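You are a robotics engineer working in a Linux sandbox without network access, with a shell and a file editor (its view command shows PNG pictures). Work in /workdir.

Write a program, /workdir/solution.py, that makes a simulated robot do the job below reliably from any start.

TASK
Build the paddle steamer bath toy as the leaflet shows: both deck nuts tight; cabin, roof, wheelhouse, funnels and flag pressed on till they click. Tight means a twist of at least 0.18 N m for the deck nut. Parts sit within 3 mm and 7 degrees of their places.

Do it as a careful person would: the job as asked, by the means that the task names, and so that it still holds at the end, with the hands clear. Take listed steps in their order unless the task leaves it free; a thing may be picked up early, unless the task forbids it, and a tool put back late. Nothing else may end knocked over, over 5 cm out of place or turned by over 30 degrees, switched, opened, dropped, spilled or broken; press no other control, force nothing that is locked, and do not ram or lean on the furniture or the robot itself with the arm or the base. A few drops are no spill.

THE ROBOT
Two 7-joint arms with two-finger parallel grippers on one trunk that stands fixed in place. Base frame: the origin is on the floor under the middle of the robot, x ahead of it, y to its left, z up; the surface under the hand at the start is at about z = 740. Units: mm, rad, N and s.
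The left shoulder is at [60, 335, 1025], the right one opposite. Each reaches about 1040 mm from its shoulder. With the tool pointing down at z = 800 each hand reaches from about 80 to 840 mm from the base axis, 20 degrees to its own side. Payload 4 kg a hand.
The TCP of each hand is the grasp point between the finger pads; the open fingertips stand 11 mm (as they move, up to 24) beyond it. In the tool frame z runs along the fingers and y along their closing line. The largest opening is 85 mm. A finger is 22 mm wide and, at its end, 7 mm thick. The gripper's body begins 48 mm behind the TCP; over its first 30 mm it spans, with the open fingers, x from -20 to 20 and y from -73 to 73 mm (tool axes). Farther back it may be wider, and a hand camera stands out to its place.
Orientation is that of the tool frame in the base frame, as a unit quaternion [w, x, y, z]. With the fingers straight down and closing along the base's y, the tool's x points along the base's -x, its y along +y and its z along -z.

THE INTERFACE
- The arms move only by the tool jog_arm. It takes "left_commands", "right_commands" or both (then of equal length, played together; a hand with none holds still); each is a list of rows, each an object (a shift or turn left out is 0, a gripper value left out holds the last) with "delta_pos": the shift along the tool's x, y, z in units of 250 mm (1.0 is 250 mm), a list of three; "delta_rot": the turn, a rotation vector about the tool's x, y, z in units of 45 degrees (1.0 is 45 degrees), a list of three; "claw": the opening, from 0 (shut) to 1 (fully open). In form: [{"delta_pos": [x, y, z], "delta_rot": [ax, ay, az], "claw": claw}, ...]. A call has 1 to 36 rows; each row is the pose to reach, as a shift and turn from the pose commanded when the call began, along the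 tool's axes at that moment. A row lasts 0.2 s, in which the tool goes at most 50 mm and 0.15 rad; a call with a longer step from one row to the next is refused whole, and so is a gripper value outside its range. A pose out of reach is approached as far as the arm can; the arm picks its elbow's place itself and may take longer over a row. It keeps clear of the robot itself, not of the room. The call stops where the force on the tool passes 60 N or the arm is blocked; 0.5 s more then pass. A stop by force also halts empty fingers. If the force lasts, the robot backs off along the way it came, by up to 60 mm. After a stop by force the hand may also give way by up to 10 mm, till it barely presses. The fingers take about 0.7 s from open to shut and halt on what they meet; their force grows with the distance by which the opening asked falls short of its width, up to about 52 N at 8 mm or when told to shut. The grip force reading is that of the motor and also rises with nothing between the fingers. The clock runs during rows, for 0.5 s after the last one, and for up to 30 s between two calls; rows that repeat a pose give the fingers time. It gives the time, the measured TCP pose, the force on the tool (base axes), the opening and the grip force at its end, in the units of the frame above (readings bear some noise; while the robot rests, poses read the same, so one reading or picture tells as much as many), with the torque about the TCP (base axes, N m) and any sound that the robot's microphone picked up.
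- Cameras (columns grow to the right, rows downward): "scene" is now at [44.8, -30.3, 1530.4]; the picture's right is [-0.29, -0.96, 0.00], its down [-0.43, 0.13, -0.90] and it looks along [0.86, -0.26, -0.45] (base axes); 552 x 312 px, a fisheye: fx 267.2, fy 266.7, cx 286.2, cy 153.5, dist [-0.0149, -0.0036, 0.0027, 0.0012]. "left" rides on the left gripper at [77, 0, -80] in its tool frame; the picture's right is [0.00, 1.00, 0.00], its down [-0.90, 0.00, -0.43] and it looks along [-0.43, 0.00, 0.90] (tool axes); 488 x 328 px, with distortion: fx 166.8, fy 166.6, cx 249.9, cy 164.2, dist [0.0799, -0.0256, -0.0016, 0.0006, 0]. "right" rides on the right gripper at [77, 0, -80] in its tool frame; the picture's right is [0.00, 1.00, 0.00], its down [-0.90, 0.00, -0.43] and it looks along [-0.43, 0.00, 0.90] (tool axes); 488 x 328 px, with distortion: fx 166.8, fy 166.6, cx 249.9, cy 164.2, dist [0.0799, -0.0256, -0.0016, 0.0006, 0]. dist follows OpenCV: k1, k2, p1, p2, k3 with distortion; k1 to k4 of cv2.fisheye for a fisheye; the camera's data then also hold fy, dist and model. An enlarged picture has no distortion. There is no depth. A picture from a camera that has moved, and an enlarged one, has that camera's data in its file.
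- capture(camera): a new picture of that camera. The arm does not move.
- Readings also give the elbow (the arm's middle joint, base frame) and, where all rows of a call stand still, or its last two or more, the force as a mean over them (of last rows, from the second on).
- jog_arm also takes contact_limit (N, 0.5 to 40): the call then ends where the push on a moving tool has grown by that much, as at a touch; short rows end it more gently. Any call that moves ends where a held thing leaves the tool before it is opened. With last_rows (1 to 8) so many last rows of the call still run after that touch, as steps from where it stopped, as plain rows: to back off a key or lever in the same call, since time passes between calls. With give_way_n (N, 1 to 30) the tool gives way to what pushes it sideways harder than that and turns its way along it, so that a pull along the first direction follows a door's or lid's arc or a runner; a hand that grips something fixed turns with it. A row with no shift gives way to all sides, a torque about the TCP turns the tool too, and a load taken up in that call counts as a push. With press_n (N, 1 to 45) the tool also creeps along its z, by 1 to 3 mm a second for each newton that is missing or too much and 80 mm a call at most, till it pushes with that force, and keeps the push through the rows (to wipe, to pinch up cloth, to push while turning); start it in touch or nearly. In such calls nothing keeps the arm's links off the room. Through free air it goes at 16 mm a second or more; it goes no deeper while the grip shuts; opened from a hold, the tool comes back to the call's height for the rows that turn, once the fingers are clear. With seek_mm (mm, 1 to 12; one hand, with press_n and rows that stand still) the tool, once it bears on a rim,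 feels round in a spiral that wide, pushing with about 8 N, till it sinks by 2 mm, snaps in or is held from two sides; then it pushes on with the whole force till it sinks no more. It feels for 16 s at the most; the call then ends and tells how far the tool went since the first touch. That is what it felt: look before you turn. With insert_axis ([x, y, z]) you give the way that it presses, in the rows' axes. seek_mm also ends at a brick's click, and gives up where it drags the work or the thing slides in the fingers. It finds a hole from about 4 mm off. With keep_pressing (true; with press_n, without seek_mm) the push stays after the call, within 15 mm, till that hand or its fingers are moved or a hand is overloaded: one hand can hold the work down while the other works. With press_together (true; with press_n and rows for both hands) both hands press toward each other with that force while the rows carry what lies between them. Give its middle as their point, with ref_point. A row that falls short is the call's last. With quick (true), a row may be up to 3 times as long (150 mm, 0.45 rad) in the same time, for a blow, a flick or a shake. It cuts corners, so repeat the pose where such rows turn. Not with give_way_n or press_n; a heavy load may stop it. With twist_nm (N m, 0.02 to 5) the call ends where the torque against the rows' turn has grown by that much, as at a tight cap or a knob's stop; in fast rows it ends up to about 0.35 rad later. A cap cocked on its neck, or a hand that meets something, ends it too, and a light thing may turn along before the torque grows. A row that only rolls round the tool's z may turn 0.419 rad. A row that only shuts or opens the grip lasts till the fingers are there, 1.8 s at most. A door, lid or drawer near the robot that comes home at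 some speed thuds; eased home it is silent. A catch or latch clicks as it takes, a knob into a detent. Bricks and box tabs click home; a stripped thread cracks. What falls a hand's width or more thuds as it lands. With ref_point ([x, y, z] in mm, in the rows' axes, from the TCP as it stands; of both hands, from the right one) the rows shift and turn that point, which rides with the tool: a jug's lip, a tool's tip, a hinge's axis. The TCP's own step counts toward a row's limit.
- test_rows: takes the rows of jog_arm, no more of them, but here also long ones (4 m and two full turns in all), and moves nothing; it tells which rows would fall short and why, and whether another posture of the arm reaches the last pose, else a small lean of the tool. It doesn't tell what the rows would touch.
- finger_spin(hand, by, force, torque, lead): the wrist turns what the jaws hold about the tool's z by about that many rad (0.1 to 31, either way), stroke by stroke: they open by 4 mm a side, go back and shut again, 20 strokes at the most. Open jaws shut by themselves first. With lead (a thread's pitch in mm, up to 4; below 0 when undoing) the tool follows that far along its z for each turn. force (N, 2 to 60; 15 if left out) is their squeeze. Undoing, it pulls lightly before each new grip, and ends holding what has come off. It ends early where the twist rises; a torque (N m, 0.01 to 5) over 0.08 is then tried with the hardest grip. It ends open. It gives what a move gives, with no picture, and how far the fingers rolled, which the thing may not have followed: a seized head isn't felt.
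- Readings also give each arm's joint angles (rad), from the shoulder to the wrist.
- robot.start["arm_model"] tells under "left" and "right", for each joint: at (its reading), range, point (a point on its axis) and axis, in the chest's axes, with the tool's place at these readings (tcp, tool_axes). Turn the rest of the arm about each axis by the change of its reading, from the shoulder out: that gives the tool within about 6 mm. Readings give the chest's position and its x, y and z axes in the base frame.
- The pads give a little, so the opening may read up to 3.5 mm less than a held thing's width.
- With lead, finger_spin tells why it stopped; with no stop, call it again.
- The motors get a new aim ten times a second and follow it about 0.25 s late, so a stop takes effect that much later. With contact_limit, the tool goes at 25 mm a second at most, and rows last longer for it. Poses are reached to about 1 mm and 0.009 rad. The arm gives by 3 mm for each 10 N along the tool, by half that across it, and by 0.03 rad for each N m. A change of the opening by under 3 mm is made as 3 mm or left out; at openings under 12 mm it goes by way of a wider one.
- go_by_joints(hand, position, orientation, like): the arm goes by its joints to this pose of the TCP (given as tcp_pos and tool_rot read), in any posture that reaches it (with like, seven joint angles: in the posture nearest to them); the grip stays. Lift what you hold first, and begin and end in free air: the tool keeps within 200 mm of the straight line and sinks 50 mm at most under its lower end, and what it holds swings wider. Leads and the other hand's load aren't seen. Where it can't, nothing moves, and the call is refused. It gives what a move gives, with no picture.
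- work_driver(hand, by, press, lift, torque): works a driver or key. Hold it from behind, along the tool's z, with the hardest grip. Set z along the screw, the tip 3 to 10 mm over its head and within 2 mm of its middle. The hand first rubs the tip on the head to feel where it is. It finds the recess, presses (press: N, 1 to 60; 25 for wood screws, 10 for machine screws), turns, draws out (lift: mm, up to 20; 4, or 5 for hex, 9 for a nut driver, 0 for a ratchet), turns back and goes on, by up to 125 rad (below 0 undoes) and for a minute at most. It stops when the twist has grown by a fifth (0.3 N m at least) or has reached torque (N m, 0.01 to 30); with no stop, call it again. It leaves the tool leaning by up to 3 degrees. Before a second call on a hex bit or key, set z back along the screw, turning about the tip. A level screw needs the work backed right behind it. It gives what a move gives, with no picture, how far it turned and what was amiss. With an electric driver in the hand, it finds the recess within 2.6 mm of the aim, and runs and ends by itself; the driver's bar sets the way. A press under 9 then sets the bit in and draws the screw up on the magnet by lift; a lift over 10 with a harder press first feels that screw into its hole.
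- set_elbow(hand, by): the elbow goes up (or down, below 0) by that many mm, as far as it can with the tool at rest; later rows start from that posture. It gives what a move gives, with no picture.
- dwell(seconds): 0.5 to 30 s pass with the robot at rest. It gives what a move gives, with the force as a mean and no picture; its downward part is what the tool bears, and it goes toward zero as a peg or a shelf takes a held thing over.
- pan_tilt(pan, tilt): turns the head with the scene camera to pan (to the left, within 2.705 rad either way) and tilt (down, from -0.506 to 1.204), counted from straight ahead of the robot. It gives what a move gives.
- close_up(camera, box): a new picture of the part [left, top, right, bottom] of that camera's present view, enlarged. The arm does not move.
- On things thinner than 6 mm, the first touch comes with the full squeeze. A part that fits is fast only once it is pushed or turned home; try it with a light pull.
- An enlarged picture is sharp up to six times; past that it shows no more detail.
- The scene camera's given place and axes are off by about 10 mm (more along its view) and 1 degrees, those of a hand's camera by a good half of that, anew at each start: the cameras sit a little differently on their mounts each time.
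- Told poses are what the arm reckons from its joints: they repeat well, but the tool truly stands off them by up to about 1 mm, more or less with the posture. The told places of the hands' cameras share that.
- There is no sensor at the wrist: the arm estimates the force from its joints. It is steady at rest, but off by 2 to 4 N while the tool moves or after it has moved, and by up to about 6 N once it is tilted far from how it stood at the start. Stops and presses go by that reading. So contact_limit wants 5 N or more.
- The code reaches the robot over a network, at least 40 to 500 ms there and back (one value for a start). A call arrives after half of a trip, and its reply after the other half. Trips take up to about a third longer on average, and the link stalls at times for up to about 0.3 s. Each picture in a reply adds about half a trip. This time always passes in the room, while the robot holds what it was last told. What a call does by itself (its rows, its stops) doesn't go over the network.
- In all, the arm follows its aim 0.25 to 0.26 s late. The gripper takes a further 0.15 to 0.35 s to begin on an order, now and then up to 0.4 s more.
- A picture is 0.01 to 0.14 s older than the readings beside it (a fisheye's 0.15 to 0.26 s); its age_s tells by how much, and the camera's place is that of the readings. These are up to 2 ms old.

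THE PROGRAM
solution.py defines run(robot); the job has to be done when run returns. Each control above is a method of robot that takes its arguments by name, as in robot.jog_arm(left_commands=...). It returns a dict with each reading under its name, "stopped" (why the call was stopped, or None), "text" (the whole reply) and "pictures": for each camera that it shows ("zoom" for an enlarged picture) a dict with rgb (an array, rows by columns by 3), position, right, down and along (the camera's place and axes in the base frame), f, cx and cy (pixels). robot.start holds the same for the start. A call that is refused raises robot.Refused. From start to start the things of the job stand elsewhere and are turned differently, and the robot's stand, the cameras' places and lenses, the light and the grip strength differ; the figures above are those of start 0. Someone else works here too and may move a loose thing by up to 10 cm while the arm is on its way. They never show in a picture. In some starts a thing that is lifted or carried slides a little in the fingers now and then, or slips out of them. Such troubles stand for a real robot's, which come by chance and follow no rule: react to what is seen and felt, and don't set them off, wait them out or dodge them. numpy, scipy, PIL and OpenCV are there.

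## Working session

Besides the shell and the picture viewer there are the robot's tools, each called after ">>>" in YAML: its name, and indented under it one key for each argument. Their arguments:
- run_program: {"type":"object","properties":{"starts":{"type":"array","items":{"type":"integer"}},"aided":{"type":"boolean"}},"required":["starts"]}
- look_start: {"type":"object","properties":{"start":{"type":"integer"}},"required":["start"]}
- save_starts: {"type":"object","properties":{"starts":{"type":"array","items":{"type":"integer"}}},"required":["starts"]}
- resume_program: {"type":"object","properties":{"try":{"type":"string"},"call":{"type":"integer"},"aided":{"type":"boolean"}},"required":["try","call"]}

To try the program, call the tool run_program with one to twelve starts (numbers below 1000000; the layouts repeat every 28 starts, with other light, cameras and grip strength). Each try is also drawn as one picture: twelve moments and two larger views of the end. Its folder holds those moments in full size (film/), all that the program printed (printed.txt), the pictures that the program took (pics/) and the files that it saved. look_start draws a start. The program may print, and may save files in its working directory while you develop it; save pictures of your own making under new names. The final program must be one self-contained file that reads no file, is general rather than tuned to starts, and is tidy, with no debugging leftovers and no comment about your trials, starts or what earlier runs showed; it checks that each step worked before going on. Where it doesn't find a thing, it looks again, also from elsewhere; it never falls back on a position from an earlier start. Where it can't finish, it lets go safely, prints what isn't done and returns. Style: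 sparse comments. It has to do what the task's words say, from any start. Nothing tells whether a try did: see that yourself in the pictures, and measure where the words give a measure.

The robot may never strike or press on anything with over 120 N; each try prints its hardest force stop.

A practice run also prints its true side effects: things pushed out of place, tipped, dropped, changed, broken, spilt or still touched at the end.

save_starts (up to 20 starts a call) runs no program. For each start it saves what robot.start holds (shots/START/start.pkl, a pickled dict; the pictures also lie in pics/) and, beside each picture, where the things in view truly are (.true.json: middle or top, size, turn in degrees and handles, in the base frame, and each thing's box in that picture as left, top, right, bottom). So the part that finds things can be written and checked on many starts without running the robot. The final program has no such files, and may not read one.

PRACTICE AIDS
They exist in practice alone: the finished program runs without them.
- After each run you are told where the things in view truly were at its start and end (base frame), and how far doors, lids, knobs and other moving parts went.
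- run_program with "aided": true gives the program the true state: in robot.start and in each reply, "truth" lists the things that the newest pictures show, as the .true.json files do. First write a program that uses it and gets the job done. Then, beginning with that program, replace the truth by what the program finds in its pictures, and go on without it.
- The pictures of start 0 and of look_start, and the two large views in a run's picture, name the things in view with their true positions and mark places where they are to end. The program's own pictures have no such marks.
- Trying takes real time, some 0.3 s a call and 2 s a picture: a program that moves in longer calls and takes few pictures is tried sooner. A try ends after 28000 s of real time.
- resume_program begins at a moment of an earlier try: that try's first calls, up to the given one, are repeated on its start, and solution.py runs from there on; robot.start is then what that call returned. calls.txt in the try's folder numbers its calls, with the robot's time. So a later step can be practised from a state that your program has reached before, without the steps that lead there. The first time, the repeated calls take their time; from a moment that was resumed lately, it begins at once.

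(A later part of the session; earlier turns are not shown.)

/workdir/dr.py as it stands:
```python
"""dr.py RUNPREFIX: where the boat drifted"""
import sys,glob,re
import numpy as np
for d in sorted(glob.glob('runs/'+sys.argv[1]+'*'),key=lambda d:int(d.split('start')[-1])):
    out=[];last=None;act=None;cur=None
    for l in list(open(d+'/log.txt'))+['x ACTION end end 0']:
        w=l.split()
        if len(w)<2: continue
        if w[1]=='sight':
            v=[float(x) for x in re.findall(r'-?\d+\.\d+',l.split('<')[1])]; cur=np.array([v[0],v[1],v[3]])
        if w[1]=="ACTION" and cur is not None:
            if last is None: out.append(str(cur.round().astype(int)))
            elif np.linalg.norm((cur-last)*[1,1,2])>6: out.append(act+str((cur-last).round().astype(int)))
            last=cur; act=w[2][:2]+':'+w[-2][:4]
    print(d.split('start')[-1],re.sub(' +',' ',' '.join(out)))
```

```bash
cd /workdir && cat src/g_build.py src/z_dev.py; cat build.py ed.py
```

```text
# ---------------------------------------------------------------- building

NUT_TWIST, NUT_PITCH = 0.27, 1.25
CATCHES = sum(step.fastening == "click" for step in STEPS)


class Builder(Worker):
    def berth_hull(self):
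        """Moves the hull to where both arms can work on it, clearing that place first."""
        bench = self.bench
        berths = bench.berths(*self.arms)
        for part in bench.in_the_way(berths[0][0]):
            move = self.pick(part, lambda planner: planner.off(berths[0][0]))
            self.put_down(move)
            self.inspect(move.arm, part)
        berths = [berth for berth in berths if not bench.in_the_way(berth[0])]
        move = self.pick(bench.boat, lambda planner: planner.towards(berths))
        self.put_down(move)
        self.sight_boat(move.arm)
        if not alike(bench.boat.pose, move.target, 10, 5):
            raise Setback("the hull is off its berth")

    def find_seat(self, arm, part, step, view):
        """Measures the boat, then the part that takes the new one, and returns the new one's place."""
        bench = self.bench
        boat = apply(bench.boat.pose, bench.boat.kind.model.points)
        views = [view, arm.look(boat[norm((boat - (bench.boat.pose @ step.place)[:3, 3])[:, :2], axis=1) < 75])]
        fit = Fit(bench.boat.kind.model, bench.boat.pose, views, (0.5, 0.5, 0.15, 0.05, 0.05, 0.2), 2, bench.things(bench.boat))
        note("boat", fit.score, fit.share, fit.change)  # DEV
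        bench.move_boat(fit.pose)
        others = bench.things(bench.boat) + [(kind.model, fit.pose @ place) for kind, place in bench.built if kind is not step.host]
        host = fit.pose @ bench.place_of(step.host)
        tilt, reach = (1.5, 3) if step.host is MAST else (0.05, 1.5)
        fit = Fit(step.host.model, host, views, (0.3, 0.3, 0.1, tilt, tilt, 0.3), reach, others, host)
        note("host", fit.score, fit.share, fit.change)  # DEV
        return part.kind.matched(fit.pose @ inv(bench.place_of(step.host)) @ step.place, part.pose)

    def line_up(self, arm, step, aim):
        """Brings the held part just over its place, aim mm aside. Returns the place and the height above it."""
        part = arm.part
        for enough in (0.28, 0.28, 0.28, 0.35, 0.45, 0.6, 0.9, 1.5):
            seat = self.find_seat(arm, part, step, self.weigh_up(arm, 12))
            askew = heading((inv(seat) @ part.pose)[:3, 0])
            goal = shift(*aim[:2], step.entry + 3) @ seat @ rz(askew if step.askew and abs(askew) > 7 else 0)
            error = apply(goal, part.kind.model.corners) - part.corners
            miss = norm(error[:, :2], axis=1).mean()
            note("error", error.mean(0), miss)  # DEV
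            if miss < enough and abs(error[:, 2].mean()) < 2:
                return seat, step.entry + 3 - error[:, 2].mean()
            tool = goal @ inv(part.pose) @ arm.tool
            if not alike(tool, arm.tool, 200, 25):
                break
            arm.glide(shift(z=max(12, arm.tool[2, 3] - tool[2, 3])) @ tool, tool, pace=8)
        raise Setback(f"the {part.kind.name} doesn't line up")

    def insert(self, move, step):
        """Lowers the held part into its place, feeling for it if it lands on an edge, and lets go."""
        arm, part = move.arm, move.arm.part
        spare = step.entry - 3 if step.fastening == "screw" else min(0.6 * step.entry, 5)
        for aim in [np.zeros(3), *ring(0.8, 0, sides=3)]:
            seat, height = self.line_up(arm, step, aim)
            bottom = arm.tool[2, 3] - height + (8 if move.target[2, 3] > seat[2, 3] + 4 else 0)
            self.link.clicked = False
            arm.feel([0, 0, bottom - 2 - arm.tool[2, 3]], 8)
            note("LEFT", step.kind.name, arm.tool[2, 3] - bottom)  # DEV
            if arm.tool[2, 3] > bottom + spare:
                arm.feel([0, 0, bottom - 8 - arm.tool[2, 3]], 12)
            if arm.tool[2, 3] > bottom + spare:
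                arm.look(part.corners, 15)  # DEV
                arm.press(12, seek_mm=5 if aim.any() else 3)
                note("SOUGHT", step.kind.name, arm.tool[2, 3] - bottom)  # DEV
            if arm.tool[2, 3] < bottom + spare:
                if step.fastening == "click" and lean(arm.tool) > 145 and alike(arm.tool @ arm.hold, seat, 15, 3.5):
                    arm.press(20)
                    note("PRESSED", step.kind.name, arm.tool[2, 3] - bottom)  # DEV
                part.seat, part.fast = seat, step.fastening == "click" and self.link.clicked
                return self.let_go(arm, move.release)
            arm.rise(step.entry)
            self.sight_boat(arm)
        raise Setback(f"the {part.kind.name} doesn't go in")

    def bring(self, part, step):
        bench = self.bench
        seat = bench.boat.pose @ step.place
        targets = [(seat, 0)] + [(seat @ askew, 2 + turn_between(askew, np.eye(4)) / 180) for askew in step.askew]
        for _ in range(4):
            move = self.pick(part, lambda planner: planner.towards(targets))
            if move.final:
                break
            self.put_down(move)
            self.inspect(move.arm, part)
        else:
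            raise Setback(f"no grasp brings the {part.kind.name} to its place")
        arm = move.arm
        # From straight above, the deck would hide the hull.
        aside = shift(*bench.boat.pose[:3, :2] @ [-90, -105] * (part.kind is DECK))
        self.travel(arm, aside @ shift(z=min(step.entry + 30, 58)) @ move.target @ inv(arm.hold))
        self.sight_boat(arm)
        arm.glide(shift(*(bench.boat.pose @ step.place - aside @ seat)[:2, 3]) @ arm.tool, pace=20)
        self.insert(move, step)
        return arm

    def gauge(self, arm, part, step):
        """Measures a part that sits on the boat, and its place."""
        self.sight_boat(arm)
        view = arm.look(part.corners, 15)
        part.seat = self.find_seat(arm, part, step, view)
        guess = shift(*(part.seat - part.pose)[:2, 3]) @ part.pose
        fit = Fit(part.kind.model, guess, [view], (0.5, 0.5, 3, 1, 1, 8), 4, self.bench.things(part), shift(*guess[:3, 3]))
        fit = fit.improved([shift(z=z) for z in (-8, -4, 4)] + [rz(a) for a in (-30, -15, 15, 30) if step.askew], 0.7)
        note("RESULT", step.kind.name, fit.score, fit.share, inv(part.seat) @ part.kind.matched(fit.pose, part.seat))  # DEV
        if fit.score < 0.25 and not part.fast:
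            part.pose = part.seat = None
            raise Setback(f"the {part.kind.name} is not on the boat")
        part.pose = part.kind.matched(fit.pose, part.seat)
        return view

    def right(self, part, step):
        """Takes a part on the boat from above, and turns and lowers it into its place."""
        move, view = self.close_in(part, lambda: Planner(self.bench, self.arms, part, 45).straight_to(part.seat),
                                   lambda arm: self.gauge(arm, part, step))
        arm, height = move.arm, (part.pose - part.seat)[2, 3]
        self.take(part, move, arm.look(part.corners).tool)
        if not step.askew or height > step.entry - 2:
            part.seat = None
            arm.rise(step.entry + 10)
            self.insert(move, step)
            return arm
        pivot = part.pose[:3, 3]
        turn = arm.spin_to(about(pivot, rz(heading(part.seat[:3, 0]) - heading(part.pose[:3, 0]))) @ arm.tool)
        self.link.clicked = False
        arm.jog([about(pivot, rz(a)) @ arm.tool for a in np.r_[np.linspace(0, turn, 3 + int(abs(turn) / 5)), turn]])
        arm.feel([0, 0, -height - 3], 8)
        part.fast |= self.link.clicked
        self.let_go(arm, move.release)
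        return arm

    def touch(self, arms, point, keep_off=()):
        """Sets the shut fingertips of one of the arms on a point, given in the boat's frame."""
        bench, spot = self.bench, Part(SPOT)

        def plan():
            spot.pose = shift(*apply(bench.boat.pose, point)) @ shift(z=8)
            return Planner(bench, arms, spot, keep_off=keep_off).straight_to(spot.pose)

        arm = self.close_in(spot, plan, self.sight_boat)[0].arm
        arm.feel([0, 0, -14], 6)
        return arm

    def press_on(self, kind, place):
        """Presses ever harder on top of a part, placed in the boat's frame, until there is a click."""
        self.link.clicked = False
        arm = self.touch(self.arms, apply(place, [0, 0, kind.model.corners[:, 2].max()]))
        for force in (20, 32, 45):
            if not self.link.clicked:
                arm.press(force)
        if not self.link.clicked:
            arm.deepen(9)
        self.let_go(arm, 0)
        return arm

    def press_home(self, part, step):
        arm = self.press_on(step.kind, inv(self.bench.boat.pose) @ part.pose)
        part.fast = self.link.clicked
        return arm

    def screw_down(self, part, step):
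        """One hand holds the far end of the boat down while the other turns the nut."""
        bench = self.bench
        far_end = [MAST_X, 0, 62] if step.place[0, 3] > 0 else [STUDS[1], 0, 62]
        helper = self.arms[0 if apply(bench.boat.pose, far_end)[1] > part.centre[1] else 1]
        sweep = lathe([(radius, z) for radius in (60, 100, 140) for z in range(80, 400, 15)]) + part.centre
        self.touch([helper], far_end, [sweep]).press(15, keep_pressing=True)
        helper.steadying, arm = True, helper.other
        self.close_in(part, lambda: Planner(bench, [arm], part, 4).straight_to(part.pose), lambda _: self.centre_nut(arm, part, step))
        tight = (arm.tool + part.seat - part.pose)[2, 3]
        # The fingers follow the nut down, but stay above the mast's socket.
        for height in np.maximum(arm.tool[2, 3] - 2 * np.arange(6), tight + 4.5):
            arm.feel([0, 0, height - arm.tool[2, 3]], 7)
            reply = self.link("finger_spin", hand=arm.name, by=22, force=20, torque=NUT_TWIST, lead=NUT_PITCH)
            if "stopped" in reply["text"]:
                break
        part.fast = "rose to the torque" in reply["text"]
        if part.fast:
            part.pose = part.seat
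        self.let_go(arm, arm.opening)
        self.let_go(helper, 0)
        return arm

    def centre_nut(self, arm, part, step):
        view = self.gauge(arm, part, step)
        part.pose = shift(*part.seat[:2, 3], part.pose[2, 3])
        return view

    def next_action(self, part, step, leeway):
        """What the part still needs, if anything."""
        if part.seat is None:
            return self.bring
        offset = inv(part.seat) @ part.pose
        aligned = abs(heading(offset[:3, 0])) < 3 + leeway
        straight = aligned and norm(offset[:2, 3]) < 2 + leeway and lean(offset) < 5.5 + leeway
        if step.fastening == "click" and part.fast:
            return self.right if step.askew and not aligned else None
        if offset[2, 3] < 2 + leeway and (part.fast if step.fastening else straight):
            return None
        if offset[2, 3] > step.entry - 1 or not step.fastening or step.askew and not aligned:
            return self.right
        return self.screw_down if step.fastening == "screw" else self.press_home

    def install(self, step):
        part = min((p for p in self.bench.loose if p.kind is step.kind), key=lambda p: (p.seat is None, p.pose is None))
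        for leeway in np.linspace(0, 2.4, 7):
            action = self.next_action(part, step, leeway)
            if not action:
                return self.bench.attach(part, step.place)
            note("ACTION", action.__name__, part.kind.name, self.link.state["time"])  # DEV
            self.gauge(action(part, step), part, step)
        raise Setback(f"the {part.kind.name} doesn't settle in its place")

    def check_catches(self):
        """Presses the top parts once more if a catch was heard to let go."""
        for kind, place in self.bench.built:
            if self.link.catches < CATCHES and kind in (WHEELHOUSE, FUNNEL, FLAG):
                self.press_on(kind, place)
        if self.link.catches < CATCHES:
            raise Setback("a catch has let go")

    def stand_back(self):
        for arm in sorted(self.arms, key=lambda a: -a.tool[2, 3]):
            self.park(arm)


def run(robot):
    builder = Builder(robot)
    jobs = [("setting up", builder.get_ready), ("hull", builder.berth_hull)]
    jobs += [(step.kind.name, functools.partial(builder.install, step)) for step in STEPS]
    jobs += [("last check of the catches", builder.check_catches)]
    jobs = resumed(builder, jobs)  # DEV
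    try:
        while jobs:
            checkpoint(builder, len(jobs))  # DEV
            builder.persist(jobs[0][1])
            jobs.pop(0)
        print("The steamer is built.")
    except Setback as setback:
        print(f"Stopped: {setback}. Not done: {', '.join(name for name, _ in jobs)}.")
    try:
        builder.persist(builder.stand_back)
    except Setback as setback:
        print(f"The hands are not clear: {setback}.")


import pickle as _pickle, re as _re, traceback as _tb, time as _time, sys as _sys
TRIES = 4
_LOG = dict(fits=[], n=0, t=0.0, states=[])
_out = open("log.txt", "w"); _print = print
def _log(*a, **k): _print(*a, file=_out, flush=True)
def print(*a): _print(*a); _log("!!", *a)
def _fmt(x):
    if isinstance(x, np.ndarray) and x.shape == (4, 4):
        e = Rotation.from_matrix(x[:3, :3]).as_rotvec(degrees=True) if turn_between(x, np.eye(4)) < 15 else [heading(x[:3, 0]), lean(x), heading(x[:3, 2])]
        return "<%.1f %.1f %.1f %s %.1f %.1f %.1f>" % (*x[:3, 3], "r" if turn_between(x, np.eye(4)) < 15 else "h", *e)
    if isinstance(x, (np.ndarray, list, tuple)): return "[" + " ".join(_fmt(v) for v in x) + "]"
    if isinstance(x, (float, np.floating)): return "%.2f" % x if abs(x) < 20 else "%.1f" % x
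    return str(x)
def note(*a): _log("#%d" % (len(_LOG["fits"]) - 1), *map(_fmt, a))
_call = Link.__call__
def _dev_call(self, control, **a):
    r = _call(self, control, **a); _LOG["calls"] = _LOG.get("calls", 0) + 1
    if control == "close_up":
        r["pictures"]["zoom"]["index"] = _LOG["n"]; _LOG["n"] += 1; return r
    if control == "capture": return r
    h = a.get("hand") or ("left" if "left_commands" in a else "right")
    text = " | ".join(l for l in r["text"].split("\n") if l.strip() and not _re.match(r"(time|left_|right_|chest|head pan|truth|left joints allow|right joints allow)", l))
    if control == "test_rows":
        if "fall short" in text: _log("   test", text[:400])
        return r
    text = _re.sub(r"stopped in row (\d+) \(\w+ hand\): the force on the tool changed by as much as was asked[^|]*", r"TOUCH", text)
    _log("  c%d" % _LOG["calls"], control[:3], h[0], *[f"{k[:7]}={_fmt(v)}" for k, v in a.items() if "commands" not in k and k not in ("hand", "position", "orientation", "like", "insert_axis")],
          "%.1f %.1f %.1f" % tuple(r[h + "_tcp_pos"]), "F %.0f %.0f %.0f" % tuple(r[h + "_wrist_force"]), "o", r[h + "_opening"], "%.0f" % r[h + "_gripper_force"], text[:520])
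    return r
Link.__call__ = _dev_call
_view = View.__init__
def _dev_view(self, picture, mount=np.eye(4), gains=1.0):
    _view(self, picture, mount, gains); self.src = (picture.get("index"), mount, gains)
View.__init__ = _dev_view
_fit = Fit.__init__
def _dev_fit(self, model, guess, views, slack, reach=6.0, others=(), pivot=None):
    _fit(self, model, guess, views, slack, reach, others, pivot); self.guess = guess
    if _sys._getframe(1).f_code.co_name not in ("search", "<listcomp>", "<genexpr>", "attempt"): _keep(self, 2)
def _keep(self, depth=1):
    model, views, slack, reach, others, pivot = self.task; guess = self.guess
    _LOG["fits"].append(dict(by=_sys._getframe(depth).f_code.co_name, call=_LOG.get("calls"), model=model.__dict__, guess=guess, slack=slack, reach=reach, pivot=pivot, pose=self.pose, score=self.score, share=self.share,
                             others=[(m.__dict__, p) for m, p in others], views=[(*v.src, [(m.__dict__, p) for m, p in v.blockers]) for v in views]))
Fit.__init__ = _dev_fit
_improved = Fit.improved
def _dev_improved(self, *a):
    f = _improved(self, *a)
    if f is not self and _sys._getframe(1).f_code.co_name not in ("improved", "<genexpr>"): _keep(f, 2)
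    return f
Fit.improved = _dev_improved
_search = search
def search(*a):
    f = _search(*a)
    if f: _keep(f)
    return f
_RESUME = globals().get("_RESUME")
def _cams(b): return [b.head] + [a.camera for a in b.arms]
def checkpoint(b, left):
    left -= 1
    if left > 15: return
    be = b.bench
    st = dict(left=left, catches=b.link.catches, call=_LOG.get("calls"), area=be.area, fixed=[p.pose for p in [be.leaflet, be.boat, *be.trays]], loose=[(p.kind.name, p.pose) for p in be.loose],
              cams=[(c.mount, c.gains, {k: (v.shape if k == "rgb" else v) for k, v in c.lens.items()}) for c in _cams(b)])
    _LOG["states"].append(st); _log("CHECKPOINT", 14 - left, "call", _LOG.get("calls"), "t", b.link.state.get("time"))
def resumed(b, jobs):
    st = _RESUME
    if not st: return jobs
    be = b.bench; be.area = np.array(st["area"]); _LOG["calls"] = st["call"]
    for step in STEPS[:max(0, 14 - st["left"])]: be.attach(next(p for p in be.loose if p.kind is step.kind), step.place)
    for p, pose in zip([be.leaflet, be.boat, *be.trays] + be.loose, st["fixed"] + [q for _, q in st["loose"]]): p.pose = None if pose is None else np.array(pose)
    for c, (m, g, lens) in zip(_cams(b), st["cams"]): c.mount, c.gains, c.lens = np.array(m), np.array(g), dict(lens, rgb=np.zeros(lens["rgb"]))
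    b.link.catches = st.get("catches", sum(s.fastening == "click" for s in STEPS[:max(0, 14 - st["left"])]))
    return jobs[-st["left"] - 1:]
_run = run
def run(robot):
    if _RESUME: robot.start["pictures"] = dict(left=0, right=0, scene=0)
    try: _run(robot)
    except Exception: _log(_tb.format_exc()); raise
    finally:
        _pickle.dump(_LOG, open("log.pkl", "wb")); import resource; _log("cpu", round(_time.process_time()), "MB", resource.getrusage(0).ru_maxrss // 1024)
import glob,sys,re
dev=len(sys.argv)<2 or sys.argv[1]!='final'
s=''.join(open(f).read() for f in sorted(glob.glob('/workdir/src/[a-y]_*.py')))
if dev:
    for f in sys.argv[1:]: s+='\n'+open(f).read()
    s+=open('/workdir/src/z_dev.py').read()
else: s=re.sub(r'.*# DEV\n','',s)
open('/workdir/solution.py','w').write(s); compile(s,'solution.py','exec'); print(len(s.split('\n')),'lines')
def sub(p,*pairs):
    import glob
    p=glob.glob('/workdir/src/'+p+'_*.py')[0] if len(p)==1 else p
    s=open(p).read()
    for a,b in zip(pairs[::2],pairs[1::2]):
        if isinstance(a,tuple):
            i=s.index(a[0]); j=s.index(a[1],i+1) if a[1] else len(s); s=s[:i]+b+s[j:]
        else:
            assert a in s,(p,a)
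            s=s.replace(a,b)
    open(p,'w').write(s)
```

```bash
cd /workdir && cat src/c_vision.py
```

```text
# ---------------------------------------------------------------- measuring in pictures

def colour_map(rgb, name):
    """How well each pixel (0 to 1) suits a paint."""
    r, g, b = np.moveaxis(rgb, -1, 0)
    top = np.maximum(np.maximum(r, g), b)
    scale = top + 20
    spread = (top - np.minimum(np.minimum(r, g), b)) / scale
    if name == "red":
        return ramp((r - np.maximum(g, b)) / scale, 0.10, 0.26) * ramp((g - b) / (np.abs(r - b) + 1), 0.45, 0.3)
    if name == "blue":
        return ramp((b - r) / scale, 0.12, 0.3) * ramp((b - g) / scale, 0.0, 0.08)
    if name == "yellow":
        return ramp((np.minimum(r, g) - b) / scale, 0.2, 0.34) * ramp((r - g) / scale, -0.05, 0.0)
    if name == "green":
        lead = g - np.maximum(r, b)
        return ramp(lead / np.sqrt(scale), 2.9, 4.0)
    if name == "tray":
        return ramp((g - r) / scale, 0.09, 0.17) * ramp((g - b) / scale, 0.0, 0.06)
    if name == "cream":
        warmth = ramp((r - b) / scale, 0.035, 0.075) * ramp((r - g) / scale, -0.015, 0.008) * ramp((r - g) / scale, 0.22, 0.14)
        return np.maximum(warmth * ramp(top, 70, 120), 0.65 * ramp(np.minimum(r, b), 220, 238))
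    if name == "white":
        tinge = (g - (r + b) / 2) / scale
        return (ramp(spread, 0.18, 0.08) * ramp(tinge, 0.045, 0.02) * ramp(top, 80, 140)
                + ramp(spread, 0.24, 0.16) * ramp(tinge, 0.13, 0.08) * ramp(top, 40, 80)) / 2
    if name == "grey":
        return ramp(spread, 0.2, 0.1) * ramp((g - (r + b) / 2) / scale, 0.06, 0.02) * ramp(top, 250, 170)
    return ramp(spread, 0.3, 0.15) * ramp(top, 130, 80)


class View:
    """An undistorted picture and the pose of its camera."""

    def __init__(self, picture, mount=np.eye(4), gains=1.0):
        axes = Rotation.from_matrix(np.c_[picture["right"], picture["down"], picture["along"]])
        self.told = twist(np.r_[picture["position"], axes.as_rotvec()])
        self.pose = self.told @ mount
        self.f = picture["f"]
        self.middle = np.array([picture["cx"], picture["cy"]])
        self.rgb = cv2.GaussianBlur(picture["rgb"].astype(np.float32) * np.float32(gains), (0, 0), 0.7)
        self.lab = cv2.cvtColor(np.minimum(self.rgb / 255, 1), cv2.COLOR_RGB2Lab)
        self.size = np.array(self.rgb.shape[1::-1])
        self.blockers = []
        self._maps = {}

    def colour(self, name):
        if name not in self._maps:
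            self._maps[name] = np.vstack([colour_map(band, name) for band in np.array_split(self.rgb, 8)], dtype=np.float32)
        return self._maps[name]

    def local(self, points):
        return (points - self.pose[:3, 3]) @ self.pose[:3, :3]

    def project(self, points):
        p = self.local(points)
        return p[..., :2] / np.maximum(p[..., 2:], 1.0) * self.f + self.middle

    def on_level(self, pixels, z):
        flat = (np.asarray(pixels, float) - self.middle) / self.f
        rays = flat @ self.pose[:3, :2].T + self.pose[:3, 2]
        return self.pose[:3, 3] + rays * (z - self.pose[2, 3]) / np.minimum(rays[..., 2:], -1e-3)

    def edges(self, model, pose, most=1500):
        """A model's edge samples: their indices, whether they are outlines, their points and their normals in the picture."""
        eye = apply(inv(pose), self.pose[:3, 3])
        i, outline = model.edges_seen(eye, most)
        across = np.cross(model.tangents[i], unit(eye - model.points[i]))
        outward = np.where(model.is_mark[i, None], model.n2[i], model.n1[i] + model.n2[i])
        across *= np.sign(np.sum(across * outward, 1, keepdims=True) + 1e-9)
        points = model.cores[i] + model.fillets[i] * unit(np.where(outline[:, None], across, outward))
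        normals = unit((across @ pose[:3, :3].T @ self.pose[:3, :3])[:, :2])
        keep = norm(across, axis=1) > 0.3
        return i[keep], outline[keep], points[keep], normals[keep]

    def covered(self, things):
        mask = np.zeros(self.rgb.shape[:2], np.uint8)
        for model, pose in [*self.blockers, *things]:
            for _, corners in model.solids:
                corners = apply(pose, corners)
                if self.local(corners)[:, 2].min() > 10:
                    cv2.fillConvexPoly(mask, cv2.convexHull(self.project(corners).round().astype(np.int32)), 1)
        return cv2.dilate(mask, np.ones((3, 3)))

    def shows(self, points, others=(), border=4):
        pixels = self.project(points)
        seen = ((pixels > border) & (pixels < self.size - 1 - border)).all(1)
        for model, pose in [*self.blockers, *others]:
            back = inv(pose)
            eye, p = apply(back, self.pose[:3, 3]), apply(back, points)
            near = seen & (norm(np.cross(model.centre - eye, unit(p - eye)), axis=1) < model.radius + 1)
            if near.any():
                seen[near] = ~model.hides(p[near], eye + 30 * unit(p[near] - eye), 0.6)
        return seen


def sample(image, pixels):
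    pixels = pixels.astype(np.float32)
    return cv2.remap(image, pixels[..., 0], pixels[..., 1], cv2.INTER_LINEAR, borderMode=cv2.BORDER_REPLICATE)


class Edges:
    """For each model edge that a view should show, the picture's edge within reach (mm) of it."""

    def __init__(self, view, model, pose, reach, others=()):
        self.view = view
        index, outline, points, normals = view.edges(model, pose)
        seen = view.shows(apply(pose, points), others)
        index, self.outline, self.points, self.normals = index[seen], outline[seen], points[seen], normals[seen]
        self.count, self.share = seen.sum(), seen.sum() / max(len(seen), 1)
        sight = unit(apply(inv(pose), view.pose[:3, 3]) - self.points)
        self.lengths = model.lengths[index] * norm(np.cross(sight, model.tangents[index]), axis=1)
        self.tolerance = 0.35 + 0.6 * model.fillets[index, 0] * ~self.outline
        if self.count:
            self.mm = np.median(view.local(apply(pose, self.points))[:, 2]) / view.f
            self._search(view.project(apply(pose, self.points)), model.colours[index], max(reach / self.mm, 2.0))

    def _search(self, pixels, colours, reach):
        step = max(1.0, reach / 24)
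        n = int(np.ceil(reach / step)) + 3
        offsets = np.arange(-n, n + 1) * step
        lines = pixels[:, None] + offsets[None, :, None] * self.normals[:, None]
        along = (self.normals[:, ::-1] * [1, -1])[:, None]
        lab = sum(sample(self.view.lab, lines + k * along) for k in (-1.5, 0, 1.5)) / 3
        paint = np.zeros(lines.shape[:2], np.float32)
        for name in set(colours):
            paint[colours == name] = sample(self.view.colour(name), lines[colours == name])
        slope = norm(lab[:, 2:] - lab[:, :-2], axis=2)
        before, here, after = slope[:, 1:-3], slope[:, 2:-2], slope[:, 3:-1]
        inside, outside = (paint[:, :-6] + paint[:, 1:-5]) / 2, (paint[:, 5:-1] + paint[:, 6:]) / 2
        suits = np.where(self.outline[:, None], 0.2 + 0.3 * inside + 0.5 * np.maximum(inside - outside, -0.2),
                         0.1 + 0.3 * np.minimum(inside, outside))
        strength = here ** 2 / (here ** 2 + 25) * (0.7 + 0.3 * ramp(here, 5, 40)) * suits * ((here >= before) & (here > after))
        offsets = offsets[3:-3]
        best = (np.arange(len(pixels)), np.argmax(strength * np.exp(-0.7 * (offsets / reach) ** 2), axis=1))
        fine = 0.5 * (after - before)[best] / np.maximum((2 * here - before - after)[best], 1e-6)
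        self.pixels = pixels + self.normals * (offsets[best[1]] + step * np.clip(fine, -0.5, 0.5))[:, None]
        self.weights, self.paint, self.contrast = strength[best], inside[best], (inside - outside)[best][self.outline]

    def errors(self, pose, swell):
        """Misfits in pixels, and how they grow as the points move."""
        p = self.view.local(apply(pose, self.points))
        flat = p[:, :2] / p[:, 2:]
        misfit = np.sum((flat * self.view.f + self.view.middle - self.pixels) * self.normals, 1)
        gradient = np.c_[self.normals, -np.sum(flat * self.normals, 1)] * self.view.f / p[:, 2:]
        return misfit + self.outline * swell, gradient @ self.view.pose[:3, :3].T


class Fit:
    """A pose fitted to views. slack: how far (mm, degrees) it may leave the guess, along and about the axes of pivot."""

    def __init__(self, model, guess, views, slack, reach=6.0, others=(), pivot=None):
        pivot = shift(*apply(guess, model.centre)) if pivot is None else pivot
        self.task = model, views, slack, reach, others, pivot
        start = inv(pivot) @ guess
        # The seventh unknown is how far glare has swollen the outline.
        slack = np.r_[slack[:3], np.radians(slack[3:]), 0.4]
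        change = np.zeros(7)
        self.pose, self.score, self.share, self.evidence, self.contrast = guess, 0.0, 0.0, 0.0, 0.0
        self.change = change  # DEV
        for span in np.r_[reach, np.geomspace(reach, 0.8, 2 + int(np.log2(reach)))]:
            found = [e for e in (Edges(v, model, self.pose, span, others) for v in views) if e.count]
            if not found:
                return
            for soft in (0.5, 0.3, 0.2, 0.15):
                normal, pull = np.diag(slack ** -2.0), change * slack ** -2.0
                for edges in found:
                    misfit, gradient = edges.errors(self.pose, change[6])
                    gradient = gradient @ pivot[:3, :3]
                    arms = apply(twist(change) @ start, edges.points) - change[:3]
                    jacobian = np.c_[gradient, np.cross(arms, gradient), edges.outline]
                    scale = max(soft * span / edges.mm, 0.6)
                    weights = edges.weights / (1 + (misfit / scale / 1.5) ** 2) ** 2 / scale ** 2 * min(1, 100 / edges.count)
                    normal += jacobian.T @ (jacobian * weights[:, None])
                    pull += jacobian.T @ (misfit * weights)
                change = change - np.linalg.solve(normal, pull)
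                self.pose = pivot @ twist(change) @ start
        agree = [(np.abs(e.errors(self.pose, change[6])[0]) < np.maximum(1.0, e.tolerance / e.mm)) * ramp(e.weights, 0.02, 0.12)
                 * (0.3 + 0.7 * e.paint) for e in found]
        self.share = max(e.share for e in found)
        lengths = np.concatenate([e.lengths for e in found])
        self.score = np.average(np.concatenate(agree), weights=lengths)
        self.evidence = (self.score - 0.35) * lengths.sum()
        self.contrast = np.concatenate([[0]] + [e.contrast for e in found]).mean()
        self.change = change * [1, 1, 1, 57.3, 57.3, 57.3, 1]  # DEV

    def improved(self, nudges, enough=0.8):
        """Starts afresh from nudged poses (in the pivot's axes) for as long as that fits clearly better."""
        model, views, slack, reach, others, pivot = self.task
        if self.score >= enough:
            return self
        best = max((Fit(model, pivot @ nudge @ inv(pivot) @ self.pose, views, slack, reach, others, pivot) for nudge in nudges),
                   key=lambda fit: fit.merit)
        return best.improved(nudges, enough) if best.merit > self.merit + 0.03 else self

    @property
    def merit(self):
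        return self.score * (0.6 + 0.4 * self.share) * ramp(self.share, 0, 0.15)


def stitch(pictures, f):
    """One picture from enlarged ones that a camera took without moving."""
    low = np.min([[-p["cx"] / p["f"], -p["cy"] / p["f"]] for p in pictures], 0)
    high = np.max([(np.array(p["rgb"].shape[1::-1]) - [p["cx"], p["cy"]]) / p["f"] for p in pictures], 0)
    size = tuple(((high - low) * f).astype(int))
    total = np.zeros((*size[::-1], 4), np.float32)
    for p in pictures:
        k = f / p["f"]
        rows, columns = (np.minimum(np.arange(n), np.arange(n)[::-1]) for n in p["rgb"].shape[:2])
        warp = np.c_[k * np.eye(2), -low * f - k * np.array([p["cx"], p["cy"]])]
        rgb = cv2.warpAffine(p["rgb"], warp, size, flags=cv2.INTER_CUBIC).astype(np.float32)
        weight = cv2.warpAffine(np.minimum.outer(rows, columns).astype(np.float32), warp, size)[..., None]
        both = (weight[..., 0] > 2) & (total[..., 3] > 2)
        if both.any():
            rgb *= np.median(total[both, :3] / total[both, 3:] / (rgb[both] + 0.5), 0)
        total += np.dstack([rgb * weight, weight])
    return dict(pictures[0], rgb=total[..., :3] / (total[..., 3:] + 1e-6), f=f, cx=-low[0] * f, cy=-low[1] * f)


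class Window:
    """A shrunk patch of a view, in which a model's edges are slid about to find where they match."""

    def __init__(self, view, hidden, pixel, shrink, slide, radius):
        self.view, self.pixel, self.shrink, self.slide = view, pixel, shrink, int(slide / shrink) + 1
        self.half = self.slide + int(1.5 * radius / shrink) + 3
        lab = self._cut(view.lab)
        self.slopes = [cv2.Sobel(lab, -1, 1, 0) / 4, cv2.Sobel(lab, -1, 0, 1) / 4]
        self.open = self._cut((hidden == 0).astype(np.float32))
        self.paints, self.responses = {}, {}

    def _cut(self, image):
        side = 2 * self.half + 1
        whole = int(round(side * self.shrink))
        patch = cv2.warpAffine(image, np.c_[np.eye(2), (whole - 1) / 2 - self.pixel], (whole, whole))
        return cv2.resize(patch, (side, side), interpolation=cv2.INTER_AREA)

    def response(self, colour, outline, sector):
        if colour not in self.paints:
            self.paints[colour] = self._cut(self.view.colour(colour))
        if (colour, outline, sector) not in self.responses:
            self.responses[colour, outline, sector] = self._response(self.paints[colour], outline, sector)
        return self.responses[colour, outline, sector]

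    def _response(self, paint, outline, sector):
        c, s = np.cos(sector * np.pi / 8), np.sin(sector * np.pi / 8)
        across = np.sum((c * self.slopes[0] + s * self.slopes[1]) ** 2, 2)
        total = np.sum(self.slopes[0] ** 2 + self.slopes[1] ** 2, 2)
        inside, outside = (np.roll(paint, (round(k * s), round(k * c)), (0, 1)) for k in (1.9, -1.9))
        suits = 0.1 + 0.4 * inside + 0.5 * np.maximum(inside - outside, -0.2) if outline else 0.4 * np.minimum(inside, outside)
        response = (across ** 2 / (total + 25) / (total + 0.1) * suits).astype(np.float32)
        response = 0.8 * cv2.dilate(response, np.ones((3, 3))) + 0.2 * response
        return np.dstack([response * self.open, (1 if outline else 0.4) * self.open])

    def match(self, model, pose):
        """The best score for the pose when it is slid about, and the pose there."""
        i, outline, points, normals = self.view.edges(model, pose, 120)
        pixels = self.view.project(apply(pose, points))
        side = 2 * self.slide + 1
        corners = np.clip(((pixels - self.pixel) / self.shrink).round().astype(int) + self.half - self.slide,
                          0, 2 * (self.half - self.slide))
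        sectors = np.round(np.arctan2(normals[:, 1], normals[:, 0]) * 8 / np.pi).astype(int) % 16
        sums = sum(self.response(colour, edge, sector)[v:v + side, u:u + side]
                   for colour, edge, sector, (u, v) in zip(model.colours[i], outline, sectors, corners))
        most = np.sum(np.where(outline, 1, 0.4))
        _, score, _, place = cv2.minMaxLoc(sums[..., 0] / np.maximum(0.7 * sums[..., 1] + 0.3 * most, 0.7 * most))
        centre = apply(pose, model.centre)
        moved = self.view.on_level(self.view.project(centre) + (np.array(place) - self.slide) * self.shrink, centre[2])
        return score, shift(*moved - centre) @ pose


def search(view, kind, region, floor, others=(), hints=()):
    """The best fit for a thing that rests with its middle in region (x0, x1, y0, y1), or None."""
    model = kind.model
    grain = np.clip(model.radius / 22, 0.9, 4.0)
    poses = kind.resting_poses(np.clip(np.degrees(3 * grain / model.radius), 4, 10))
    hidden = view.covered(others)
    height = floor(np.zeros(3)) + min(rest[2] @ np.r_[model.centre, 1] for rest in poses)
    raster = np.indices(view.size, np.int16).T
    painted = cv2.morphologyEx(((view.colour(kind.paint) > 0.7) & (hidden == 0)).astype(np.uint8), cv2.MORPH_OPEN, np.ones((2, 2)))
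    painted[painted > 0] = within(view.on_level(raster[painted > 0], height), region, model.radius)
    count, labels = cv2.connectedComponents(cv2.morphologyEx(painted, cv2.MORPH_CLOSE, np.ones((5, 5))))
    sizes = np.sort(np.ptp(model.solids[0][1], axis=0))
    matches = []
    for label in 1 + np.argsort(-np.bincount(labels.ravel())[1:])[:8]:
        pixels = raster[labels == label]
        mm = view.local(view.on_level(pixels.mean(0), height))[2] / view.f
        if len(pixels) * mm ** 2 < 0.15 * sizes[1] * sizes[2]:
            continue
        radius = model.radius / mm
        slide = np.minimum(np.abs(np.ptp(pixels, axis=0) / 2 - 0.6 * radius) + 0.6 * radius, 400)
        steps = np.ceil(slide / max(0.1 * view.f, 0.9 * radius)).astype(int)
        for cell in np.ndindex(*steps):
            pixel = (pixels.min(0) + pixels.max(0)) / 2 + slide * ((2 * np.array(cell) + 1) / steps - 1)
            window = Window(view, hidden, pixel, grain / mm, np.max(slide / steps), radius)
            for rest in poses:
                x, y, _ = view.on_level(pixel, floor(np.zeros(3)) + rest[2] @ np.r_[model.centre, 1])
                matches.append(window.match(model, shift(x, y, floor(np.array([x, y, 0]))) @ rest))
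    chosen = {True: [], False: []}
    for score, pose in sorted((m for m in matches if m[0] > 0.2), key=lambda m: -m[0]):
        centre, rivals = apply(pose, model.centre), chosen[bool(kind.rests_as_usual(pose))]
        if len(rivals) == 7 or not within(centre, region):
            continue
        new = all(norm(centre - apply(p, model.centre)) > 0.4 * model.radius or turn_between(kind.nearest(pose, p), p) > 25 for p in rivals)
        if new and all(other.clearance(at, apply(pose, model.cloud), 0) > -9 for other, at in others):
            rivals.append(pose)
    fits = [Fit(model, pose, [view], (10, 10, 1, 2, 2, 10), 2.5 * grain, others) for pose in [*hints, *chosen[True], *chosen[False]]]

    def belief(fit):
        pixels = view.project(apply(fit.pose, view.edges(model, fit.pose, 200)[2]))
        return fit.merit ** 2 * (1.5 - sample(hidden.astype(np.float32), pixels[None]).mean()) * (0.6 + fit.contrast)

    def sight(fit):
        return view.on_level(view.project(apply(fit.pose, model.centre)), height)

    def detail(fit):
        return fit.evidence * (1.25 if kind.rests_as_usual(fit.pose) else 1)

    if not fits:
        return None
    # Belief tells where the thing is. The pose there that explains most edges tells how it rests.
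    nudges = [shift(*offset) for offset in ring(3 * grain, 0, sides=6)]
    fits += [fit.improved(nudges) for fit in sorted(fits, key=belief)[-3:]]
    place = sight(max(fits, key=belief))
    return max((fit for fit in fits if norm(sight(fit) - place) < 0.6 * model.radius), key=detail)


def within(points, region, margin=0.0):
    x, y = points[..., 0], points[..., 1]
    return (x > region[0] - margin) & (x < region[1] + margin) & (y > region[2] - margin) & (y < region[3] + margin)
```

```bash
cd /workdir && python3 st.py 025 && python3 dr.py 025 && cat lg.sh rs.py && grep -n "plan funnel" runs/025_start171/log.txt | cut -c1-200 | head -20
```

```text
148 L8 ..| cabi stage H#197(0.54 4mm 0d) pr *32 | roof H#247(0.88 4mm 0d) *20 | whee pr *32 | funn pr *32 | funn pr *20 | mast | bask | flag ri pr * | rudd stage H#493(0.71 0mm 5d) H#496(0.68 0mm 4d) ri [The steamer is built.]
149 L9 ..| cabi stage pr *45 | roof H#250(0.92 3mm 0d) pr *32 | whee *20 | funn pr *32 | funn pr *20 | mast | bask | flag H#419(0.65 1mm 6d) ri pr * | rudd H#451(0.75 2mm 2d) [The steamer is built.]
151 L11 ..sc | cabi stage pr *32 | roof H#291(0.85 3mm 0d) pr *32 | whee pr *32 | funn *20 | funn pr *20 | mast | bask | flag *20 | rudd [there is no clear way to rudder] | rudd [there is no clear way to rudder] | rudd [there is no clear way to rudder] | rudd [Stopped: there is no clear way to rudder. Not done: rudder, ]
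152 L12 ..| cabi stage H#211(0.80 16mm 0d) pr *32 | roof H#235(0.82 3mm 0d) pr *45 | whee stage pr *32 | funn pr *32 | funn S3.42 pr *20 | mast | bask | flag H#414(0.69 1mm 4d) ri [there is no clear way to flag] ri [there is no clear way to flag] ri [there is no clear way to flag] ri [Stopped: there is no clear way to flag. Not done: flag, rudd]
154 L14 | bloc | axle | deck H#112(0.64 3mm 0d) S-0.18 [boat is not where it was] | nut sc | nut H#163(0.86 2mm 0d) sc | cabi stage pr *32 | roof H#260(0.87 4mm 0d) pr *32 | whee *20 | funn pr *32 | funn pr *20 | mast | bask | flag ri pr *20 | rudd H#478(0.78 1mm 9d) ri [The steamer is built.]
156 L16 [hull has moved] ..| cabi stage H#244(0.79 5mm 0d) pr *32 | roof H#275(0.86 3mm 0d) pr *32 | whee pr *32 | funn *20 | funn pr *20 | mast | bask H#423(0.97 3mm 0d) | flag ri pr *20 | rudd stage H#490(0.96 2mm 2d) ri [The steamer is built.]
158 L18 ..| cabi pr *32 | roof H#262(0.73 6mm 1d) pr *32 | whee H#284(0.46 2mm 0d) pr *32 | funn [fingers missed funnel] | funn S1.96 pr *20 | funn pr *20 | mast | bask | flag H#477(0.53 1mm 6d) ri * | rudd [The steamer is built.]
171 L3 H#46(0.90 4mm 1d) | bloc | axle | deck H#113(0.84 4mm 0d) | nut sc | nut sc | cabi pr *45 | roof H#258(0.89 5mm 0d) pr *20 | whee stage [fingers missed wheelhouse] | whee S3.62 pr *32 | funn [no plan for funnel holds] | funn [no plan for funnel holds] | funn [no plan for funnel holds] | funn [Stopped: no plan for funnel holds. Not done: funnel, funnel,]
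148 [644 29 -90]
149 [600 -30 -90]
151 [619 -2 -75] sc:nut[-23 -9 14]
152 [ 643 71 -135]
154 [ 608 29 -120]
156 [ 612 52 -105]
158 [595 -20 -90]
171 [ 584 127 -105]
#!/bin/sh
# lg.sh run from-pattern to-pattern [exclude]
f=$(ls -d /workdir/runs/*$1 | tail -1)/log.txt
awk -v a="$2" -v b="$3" '!on&&$0~a{on=1;print;next} on{print; if($0~b) exit}' $f | grep -Ev "${4:-spot|refine| host | off }" | cut -c1-${W:-420}
"""rs.py RUN STEP: builds solution.py that resumes at a checkpoint"""
import sys,glob,pickle,base64,os
r=glob.glob('runs/*'+sys.argv[1])[-1]; st=[s for s in pickle.load(open(r+'/log.pkl','rb'))['states'] if 14-s['left']==int(sys.argv[2])][0]
open('exp/_r.py','w').write('import pickle,base64\n_RESUME=pickle.loads(base64.b64decode(%r))\n'%base64.b64encode(pickle.dumps(st)))
os.system('python3 build.py exp/_r.py '+' '.join(sys.argv[3:])); print(r,'call',st['call'])
622:#313 plan funnel right True 8.62 23 37 37 [722.4 -53.5 772.3 0.01 -0.01 0.00 17.58] [589.0 90.8 850.7 1.36 0.79 0.00 120.4]
627:#319 plan funnel left True 5.35 24 38 38 [731.5 -51.2 769.2 -0.25 -0.08 -0.00 17.87] [567.0 96.4 861.7 1.12 -1.10 0.00 45.4]
632:#325 plan funnel right True 8.82 23 37 37 [723.1 -58.2 772.1 0.00 -0.00 0.00 18.70] [589.0 90.8 850.7 1.36 0.79 0.00 120.4]
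637:#331 plan funnel left True 5.35 24 38 38 [731.3 -51.4 769.3 -0.25 -0.08 -0.00 17.88] [567.0 96.4 861.7 1.12 -1.10 0.00 45.4]
642:#337 plan funnel right True 8.85 23 37 37 [722.9 -58.3 772.1 0.00 -0.00 0.00 18.69] [589.0 90.8 850.7 1.36 0.79 0.00 120.4]
647:#343 plan funnel left True 5.37 24 38 38 [731.7 -51.2 769.2 -0.25 -0.08 -0.00 17.79] [567.0 96.4 861.7 1.12 -1.10 0.00 45.4]
652:#348 plan funnel right True 8.76 23 32.0 37 [722.8 -58.0 772.1 0.00 -0.00 0.00 18.68] [589.0 90.8 850.7 1.36 0.79 0.00 120.4]
659:#354 plan funnel left True 5.36 24 38 38 [731.5 -51.0 769.3 -0.25 -0.08 -0.00 17.80] [567.0 96.4 861.7 1.12 -1.10 0.00 45.4]
664:#360 plan funnel right True 8.87 23 37 37 [722.9 -58.4 772.1 0.00 -0.00 0.00 18.70] [589.0 90.8 850.7 1.36 0.79 0.00 120.4]
669:#366 plan funnel left True 5.37 24 38 38 [731.6 -51.2 769.4 -0.25 -0.08 -0.00 17.84] [567.0 96.4 861.7 1.12 -1.10 0.00 45.4]
674:#371 plan funnel right True 8.80 23 37 37 [723.2 -58.3 772.1 0.00 -0.00 0.00 18.72] [589.0 90.8 850.7 1.36 0.79 0.00 120.4]
679:#377 plan funnel left True 5.36 24 38 38 [731.5 -51.0 769.2 -0.25 -0.08 -0.00 17.79] [567.0 96.4 861.7 1.12 -1.10 0.00 45.4]
684:#382 plan funnel right True 8.83 23 37 37 [723.1 -58.1 772.0 0.00 -0.00 0.00 18.70] [589.0 90.8 850.7 1.36 0.79 0.00 120.4]
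689:#388 plan funnel left True 5.37 24 38 38 [731.6 -51.2 769.3 -0.25 -0.08 -0.00 17.84] [567.0 96.4 861.7 1.12 -1.10 0.00 45.4]
696:#394 plan funnel right True 8.85 23 37 37 [722.9 -58.4 772.3 0.00 -0.00 0.00 18.67] [589.0 90.8 850.7 1.36 0.79 0.00 120.4]
701:#400 plan funnel left True 5.36 24 38 38 [731.7 -51.1 769.3 -0.25 -0.08 -0.00 17.84] [567.0 96.4 861.7 1.12 -1.10 0.00 45.4]
706:#405 plan funnel right True 8.83 23 37 37 [723.1 -58.2 772.0 0.00 -0.00 0.00 18.67] [589.0 90.8 850.7 1.36 0.79 0.00 120.4]
711:#411 plan funnel left True 5.35 24 38 38 [731.6 -50.9 769.1 -0.25 -0.08 -0.00 17.85] [567.0 96.4 861.7 1.12 -1.10 0.00 45.4]
716:#417 plan funnel right True 8.84 23 37 37 [722.9 -58.3 772.1 0.00 -0.00 0.00 18.73] [589.0 90.8 850.7 1.36 0.79 0.00 120.4]
721:#423 plan funnel left True 5.36 24 38 38 [731.7 -50.7 769.2 -0.25 -0.08 -0.00 17.84] [567.0 96.4 861.7 1.12 -1.10 0.00 45.4]
```

```bash
cd /workdir && grep -n "fin \|ACTION screw" runs/025_start151/log.txt | cut -c1-420; grep -h "fin " runs/024_start14[01]/log.txt | cut -c1-420
```

```text
249:#160 ACTION screw_down deck nut 408.5
273:  c212 fin r by=22 force=20 torque=0.27 lead=1.25 643.2 -103.4 820.5 F -3 2 1 o 40.3 0 fingers rolled: 15.01 | strokes: 6
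275:  c214 fin r by=22 force=20 torque=0.27 lead=1.25 642.0 -104.0 816.5 F -2 1 0 o 40.3 0 fingers rolled: 12.566 | strokes: 5
277:  c216 fin r by=22 force=20 torque=0.27 lead=1.25 641.6 -104.6 817.4 F -0 2 1 o 39.7 0 fingers rolled: 9.652 | strokes: 7 | stopped: the twist at the wrist rose to the torque asked for
340:#202 ACTION screw_down deck nut 737.9
365:  c284 fin l by=22 force=20 torque=0.27 lead=1.25 600.4 66.9 820.5 F -0 0 1 o 40.9 0 fingers rolled: 17.453 | strokes: 6
367:  c286 fin l by=22 force=20 torque=0.27 lead=1.25 598.5 69.8 818.4 F 0 1 1 o 40.9 0 fingers rolled: 15.533 | strokes: 6
369:  c288 fin l by=22 force=20 torque=0.27 lead=1.25 598.3 67.9 817.1 F 1 -0 2 o 0.0 36 fingers rolled: 0.0 | strokes: 0 | stopped: the grip shut on nothing
383:#223 ACTION screw_down deck nut 974.9
405:  c320 fin l by=22 force=20 torque=0.27 lead=1.25 563.7 52.8 818.0 F 0 0 1 o 38.4 0 fingers rolled: 4.328 | strokes: 3 | stopped: the twist at the wrist rose to the torque asked for
  c201 fin r by=22 force=20 torque=0.27 lead=1.25 561.8 -57.1 810.6 F -0 1 0 o 38.4 0 fingers rolled: 11.956 | strokes: 6
  c203 fin r by=22 force=20 torque=0.27 lead=1.25 561.3 -57.2 810.4 F 1 2 0 o 38.4 0 fingers rolled: 9.896 | strokes: 7
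  c205 fin r by=22 force=20 torque=0.27 lead=1.25 558.2 -57.0 809.8 F -1 0 0 o 40.4 0 fingers rolled: 13.614 | strokes: 5
  c207 fin r by=22 force=20 torque=0.27 lead=1.25 558.7 -57.0 813.6 F 1 0 1 o 39.6 0 fingers rolled: 0.716 | strokes: 2 | stopped: the twist at the wrist rose to the torque asked for
  c273 fin l by=22 force=20 torque=0.27 lead=1.25 636.8 100.4 811.7 F -0 0 0 o 39.2 0 fingers rolled: 13.265 | strokes: 5
  c275 fin l by=22 force=20 torque=0.27 lead=1.25 638.2 101.2 811.7 F -1 0 2 o 0.0 40 fingers rolled: 3.142 | strokes: 2 | stopped: the grip shut on nothing
  c307 fin l by=22 force=20 torque=0.27 lead=1.25 609.4 113.0 811.8 F -1 0 -1 o 39.2 0 fingers rolled: 17.977 | strokes: 6
  c309 fin l by=22 force=20 torque=0.27 lead=1.25 607.4 113.9 813.1 F -0 1 0 o 39.6 0 fingers rolled: 3.351 | strokes: 4 | stopped: the twist at the wrist rose to the torque asked for
  c197 fin r by=22 force=20 torque=0.27 lead=1.25 599.1 -8.8 811.3 F -2 -2 -1 o 39.6 0 fingers rolled: 13.265 | strokes: 5
  c199 fin r by=22 force=20 torque=0.27 lead=1.25 600.9 -6.5 811.7 F -2 -1 0 o 38.8 0 fingers rolled: 11.432 | strokes: 6
  c201 fin r by=22 force=20 torque=0.27 lead=1.25 597.1 -9.1 811.5 F -0 -1 1 o 38.4 0 fingers rolled: 12.427 | strokes: 6 | stopped: the twist at the wrist rose to the torque asked for
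  c270 fin l by=22 force=20 torque=0.27 lead=1.25 590.4 164.5 811.9 F -2 1 -0 o 40.4 0 fingers rolled: 17.977 | strokes: 6
  c272 fin l by=22 force=20 torque=0.27 lead=1.25 571.5 164.9 813.8 F -1 1 0 o 40.4 0 fingers rolled: 12.741 | strokes: 5
  c274 fin l by=22 force=20 torque=0.27 lead=1.25 565.4 163.6 814.5 F -2 1 1 o 39.6 0 fingers rolled: 12.566 | strokes: 5
  c276 fin l by=22 force=20 torque=0.27 lead=1.25 564.5 160.8 815.9 F -2 1 0 o 38.4 0 fingers rolled: 2.077 | strokes: 3 | stopped: the twist at the wrist rose to the torque asked for
```

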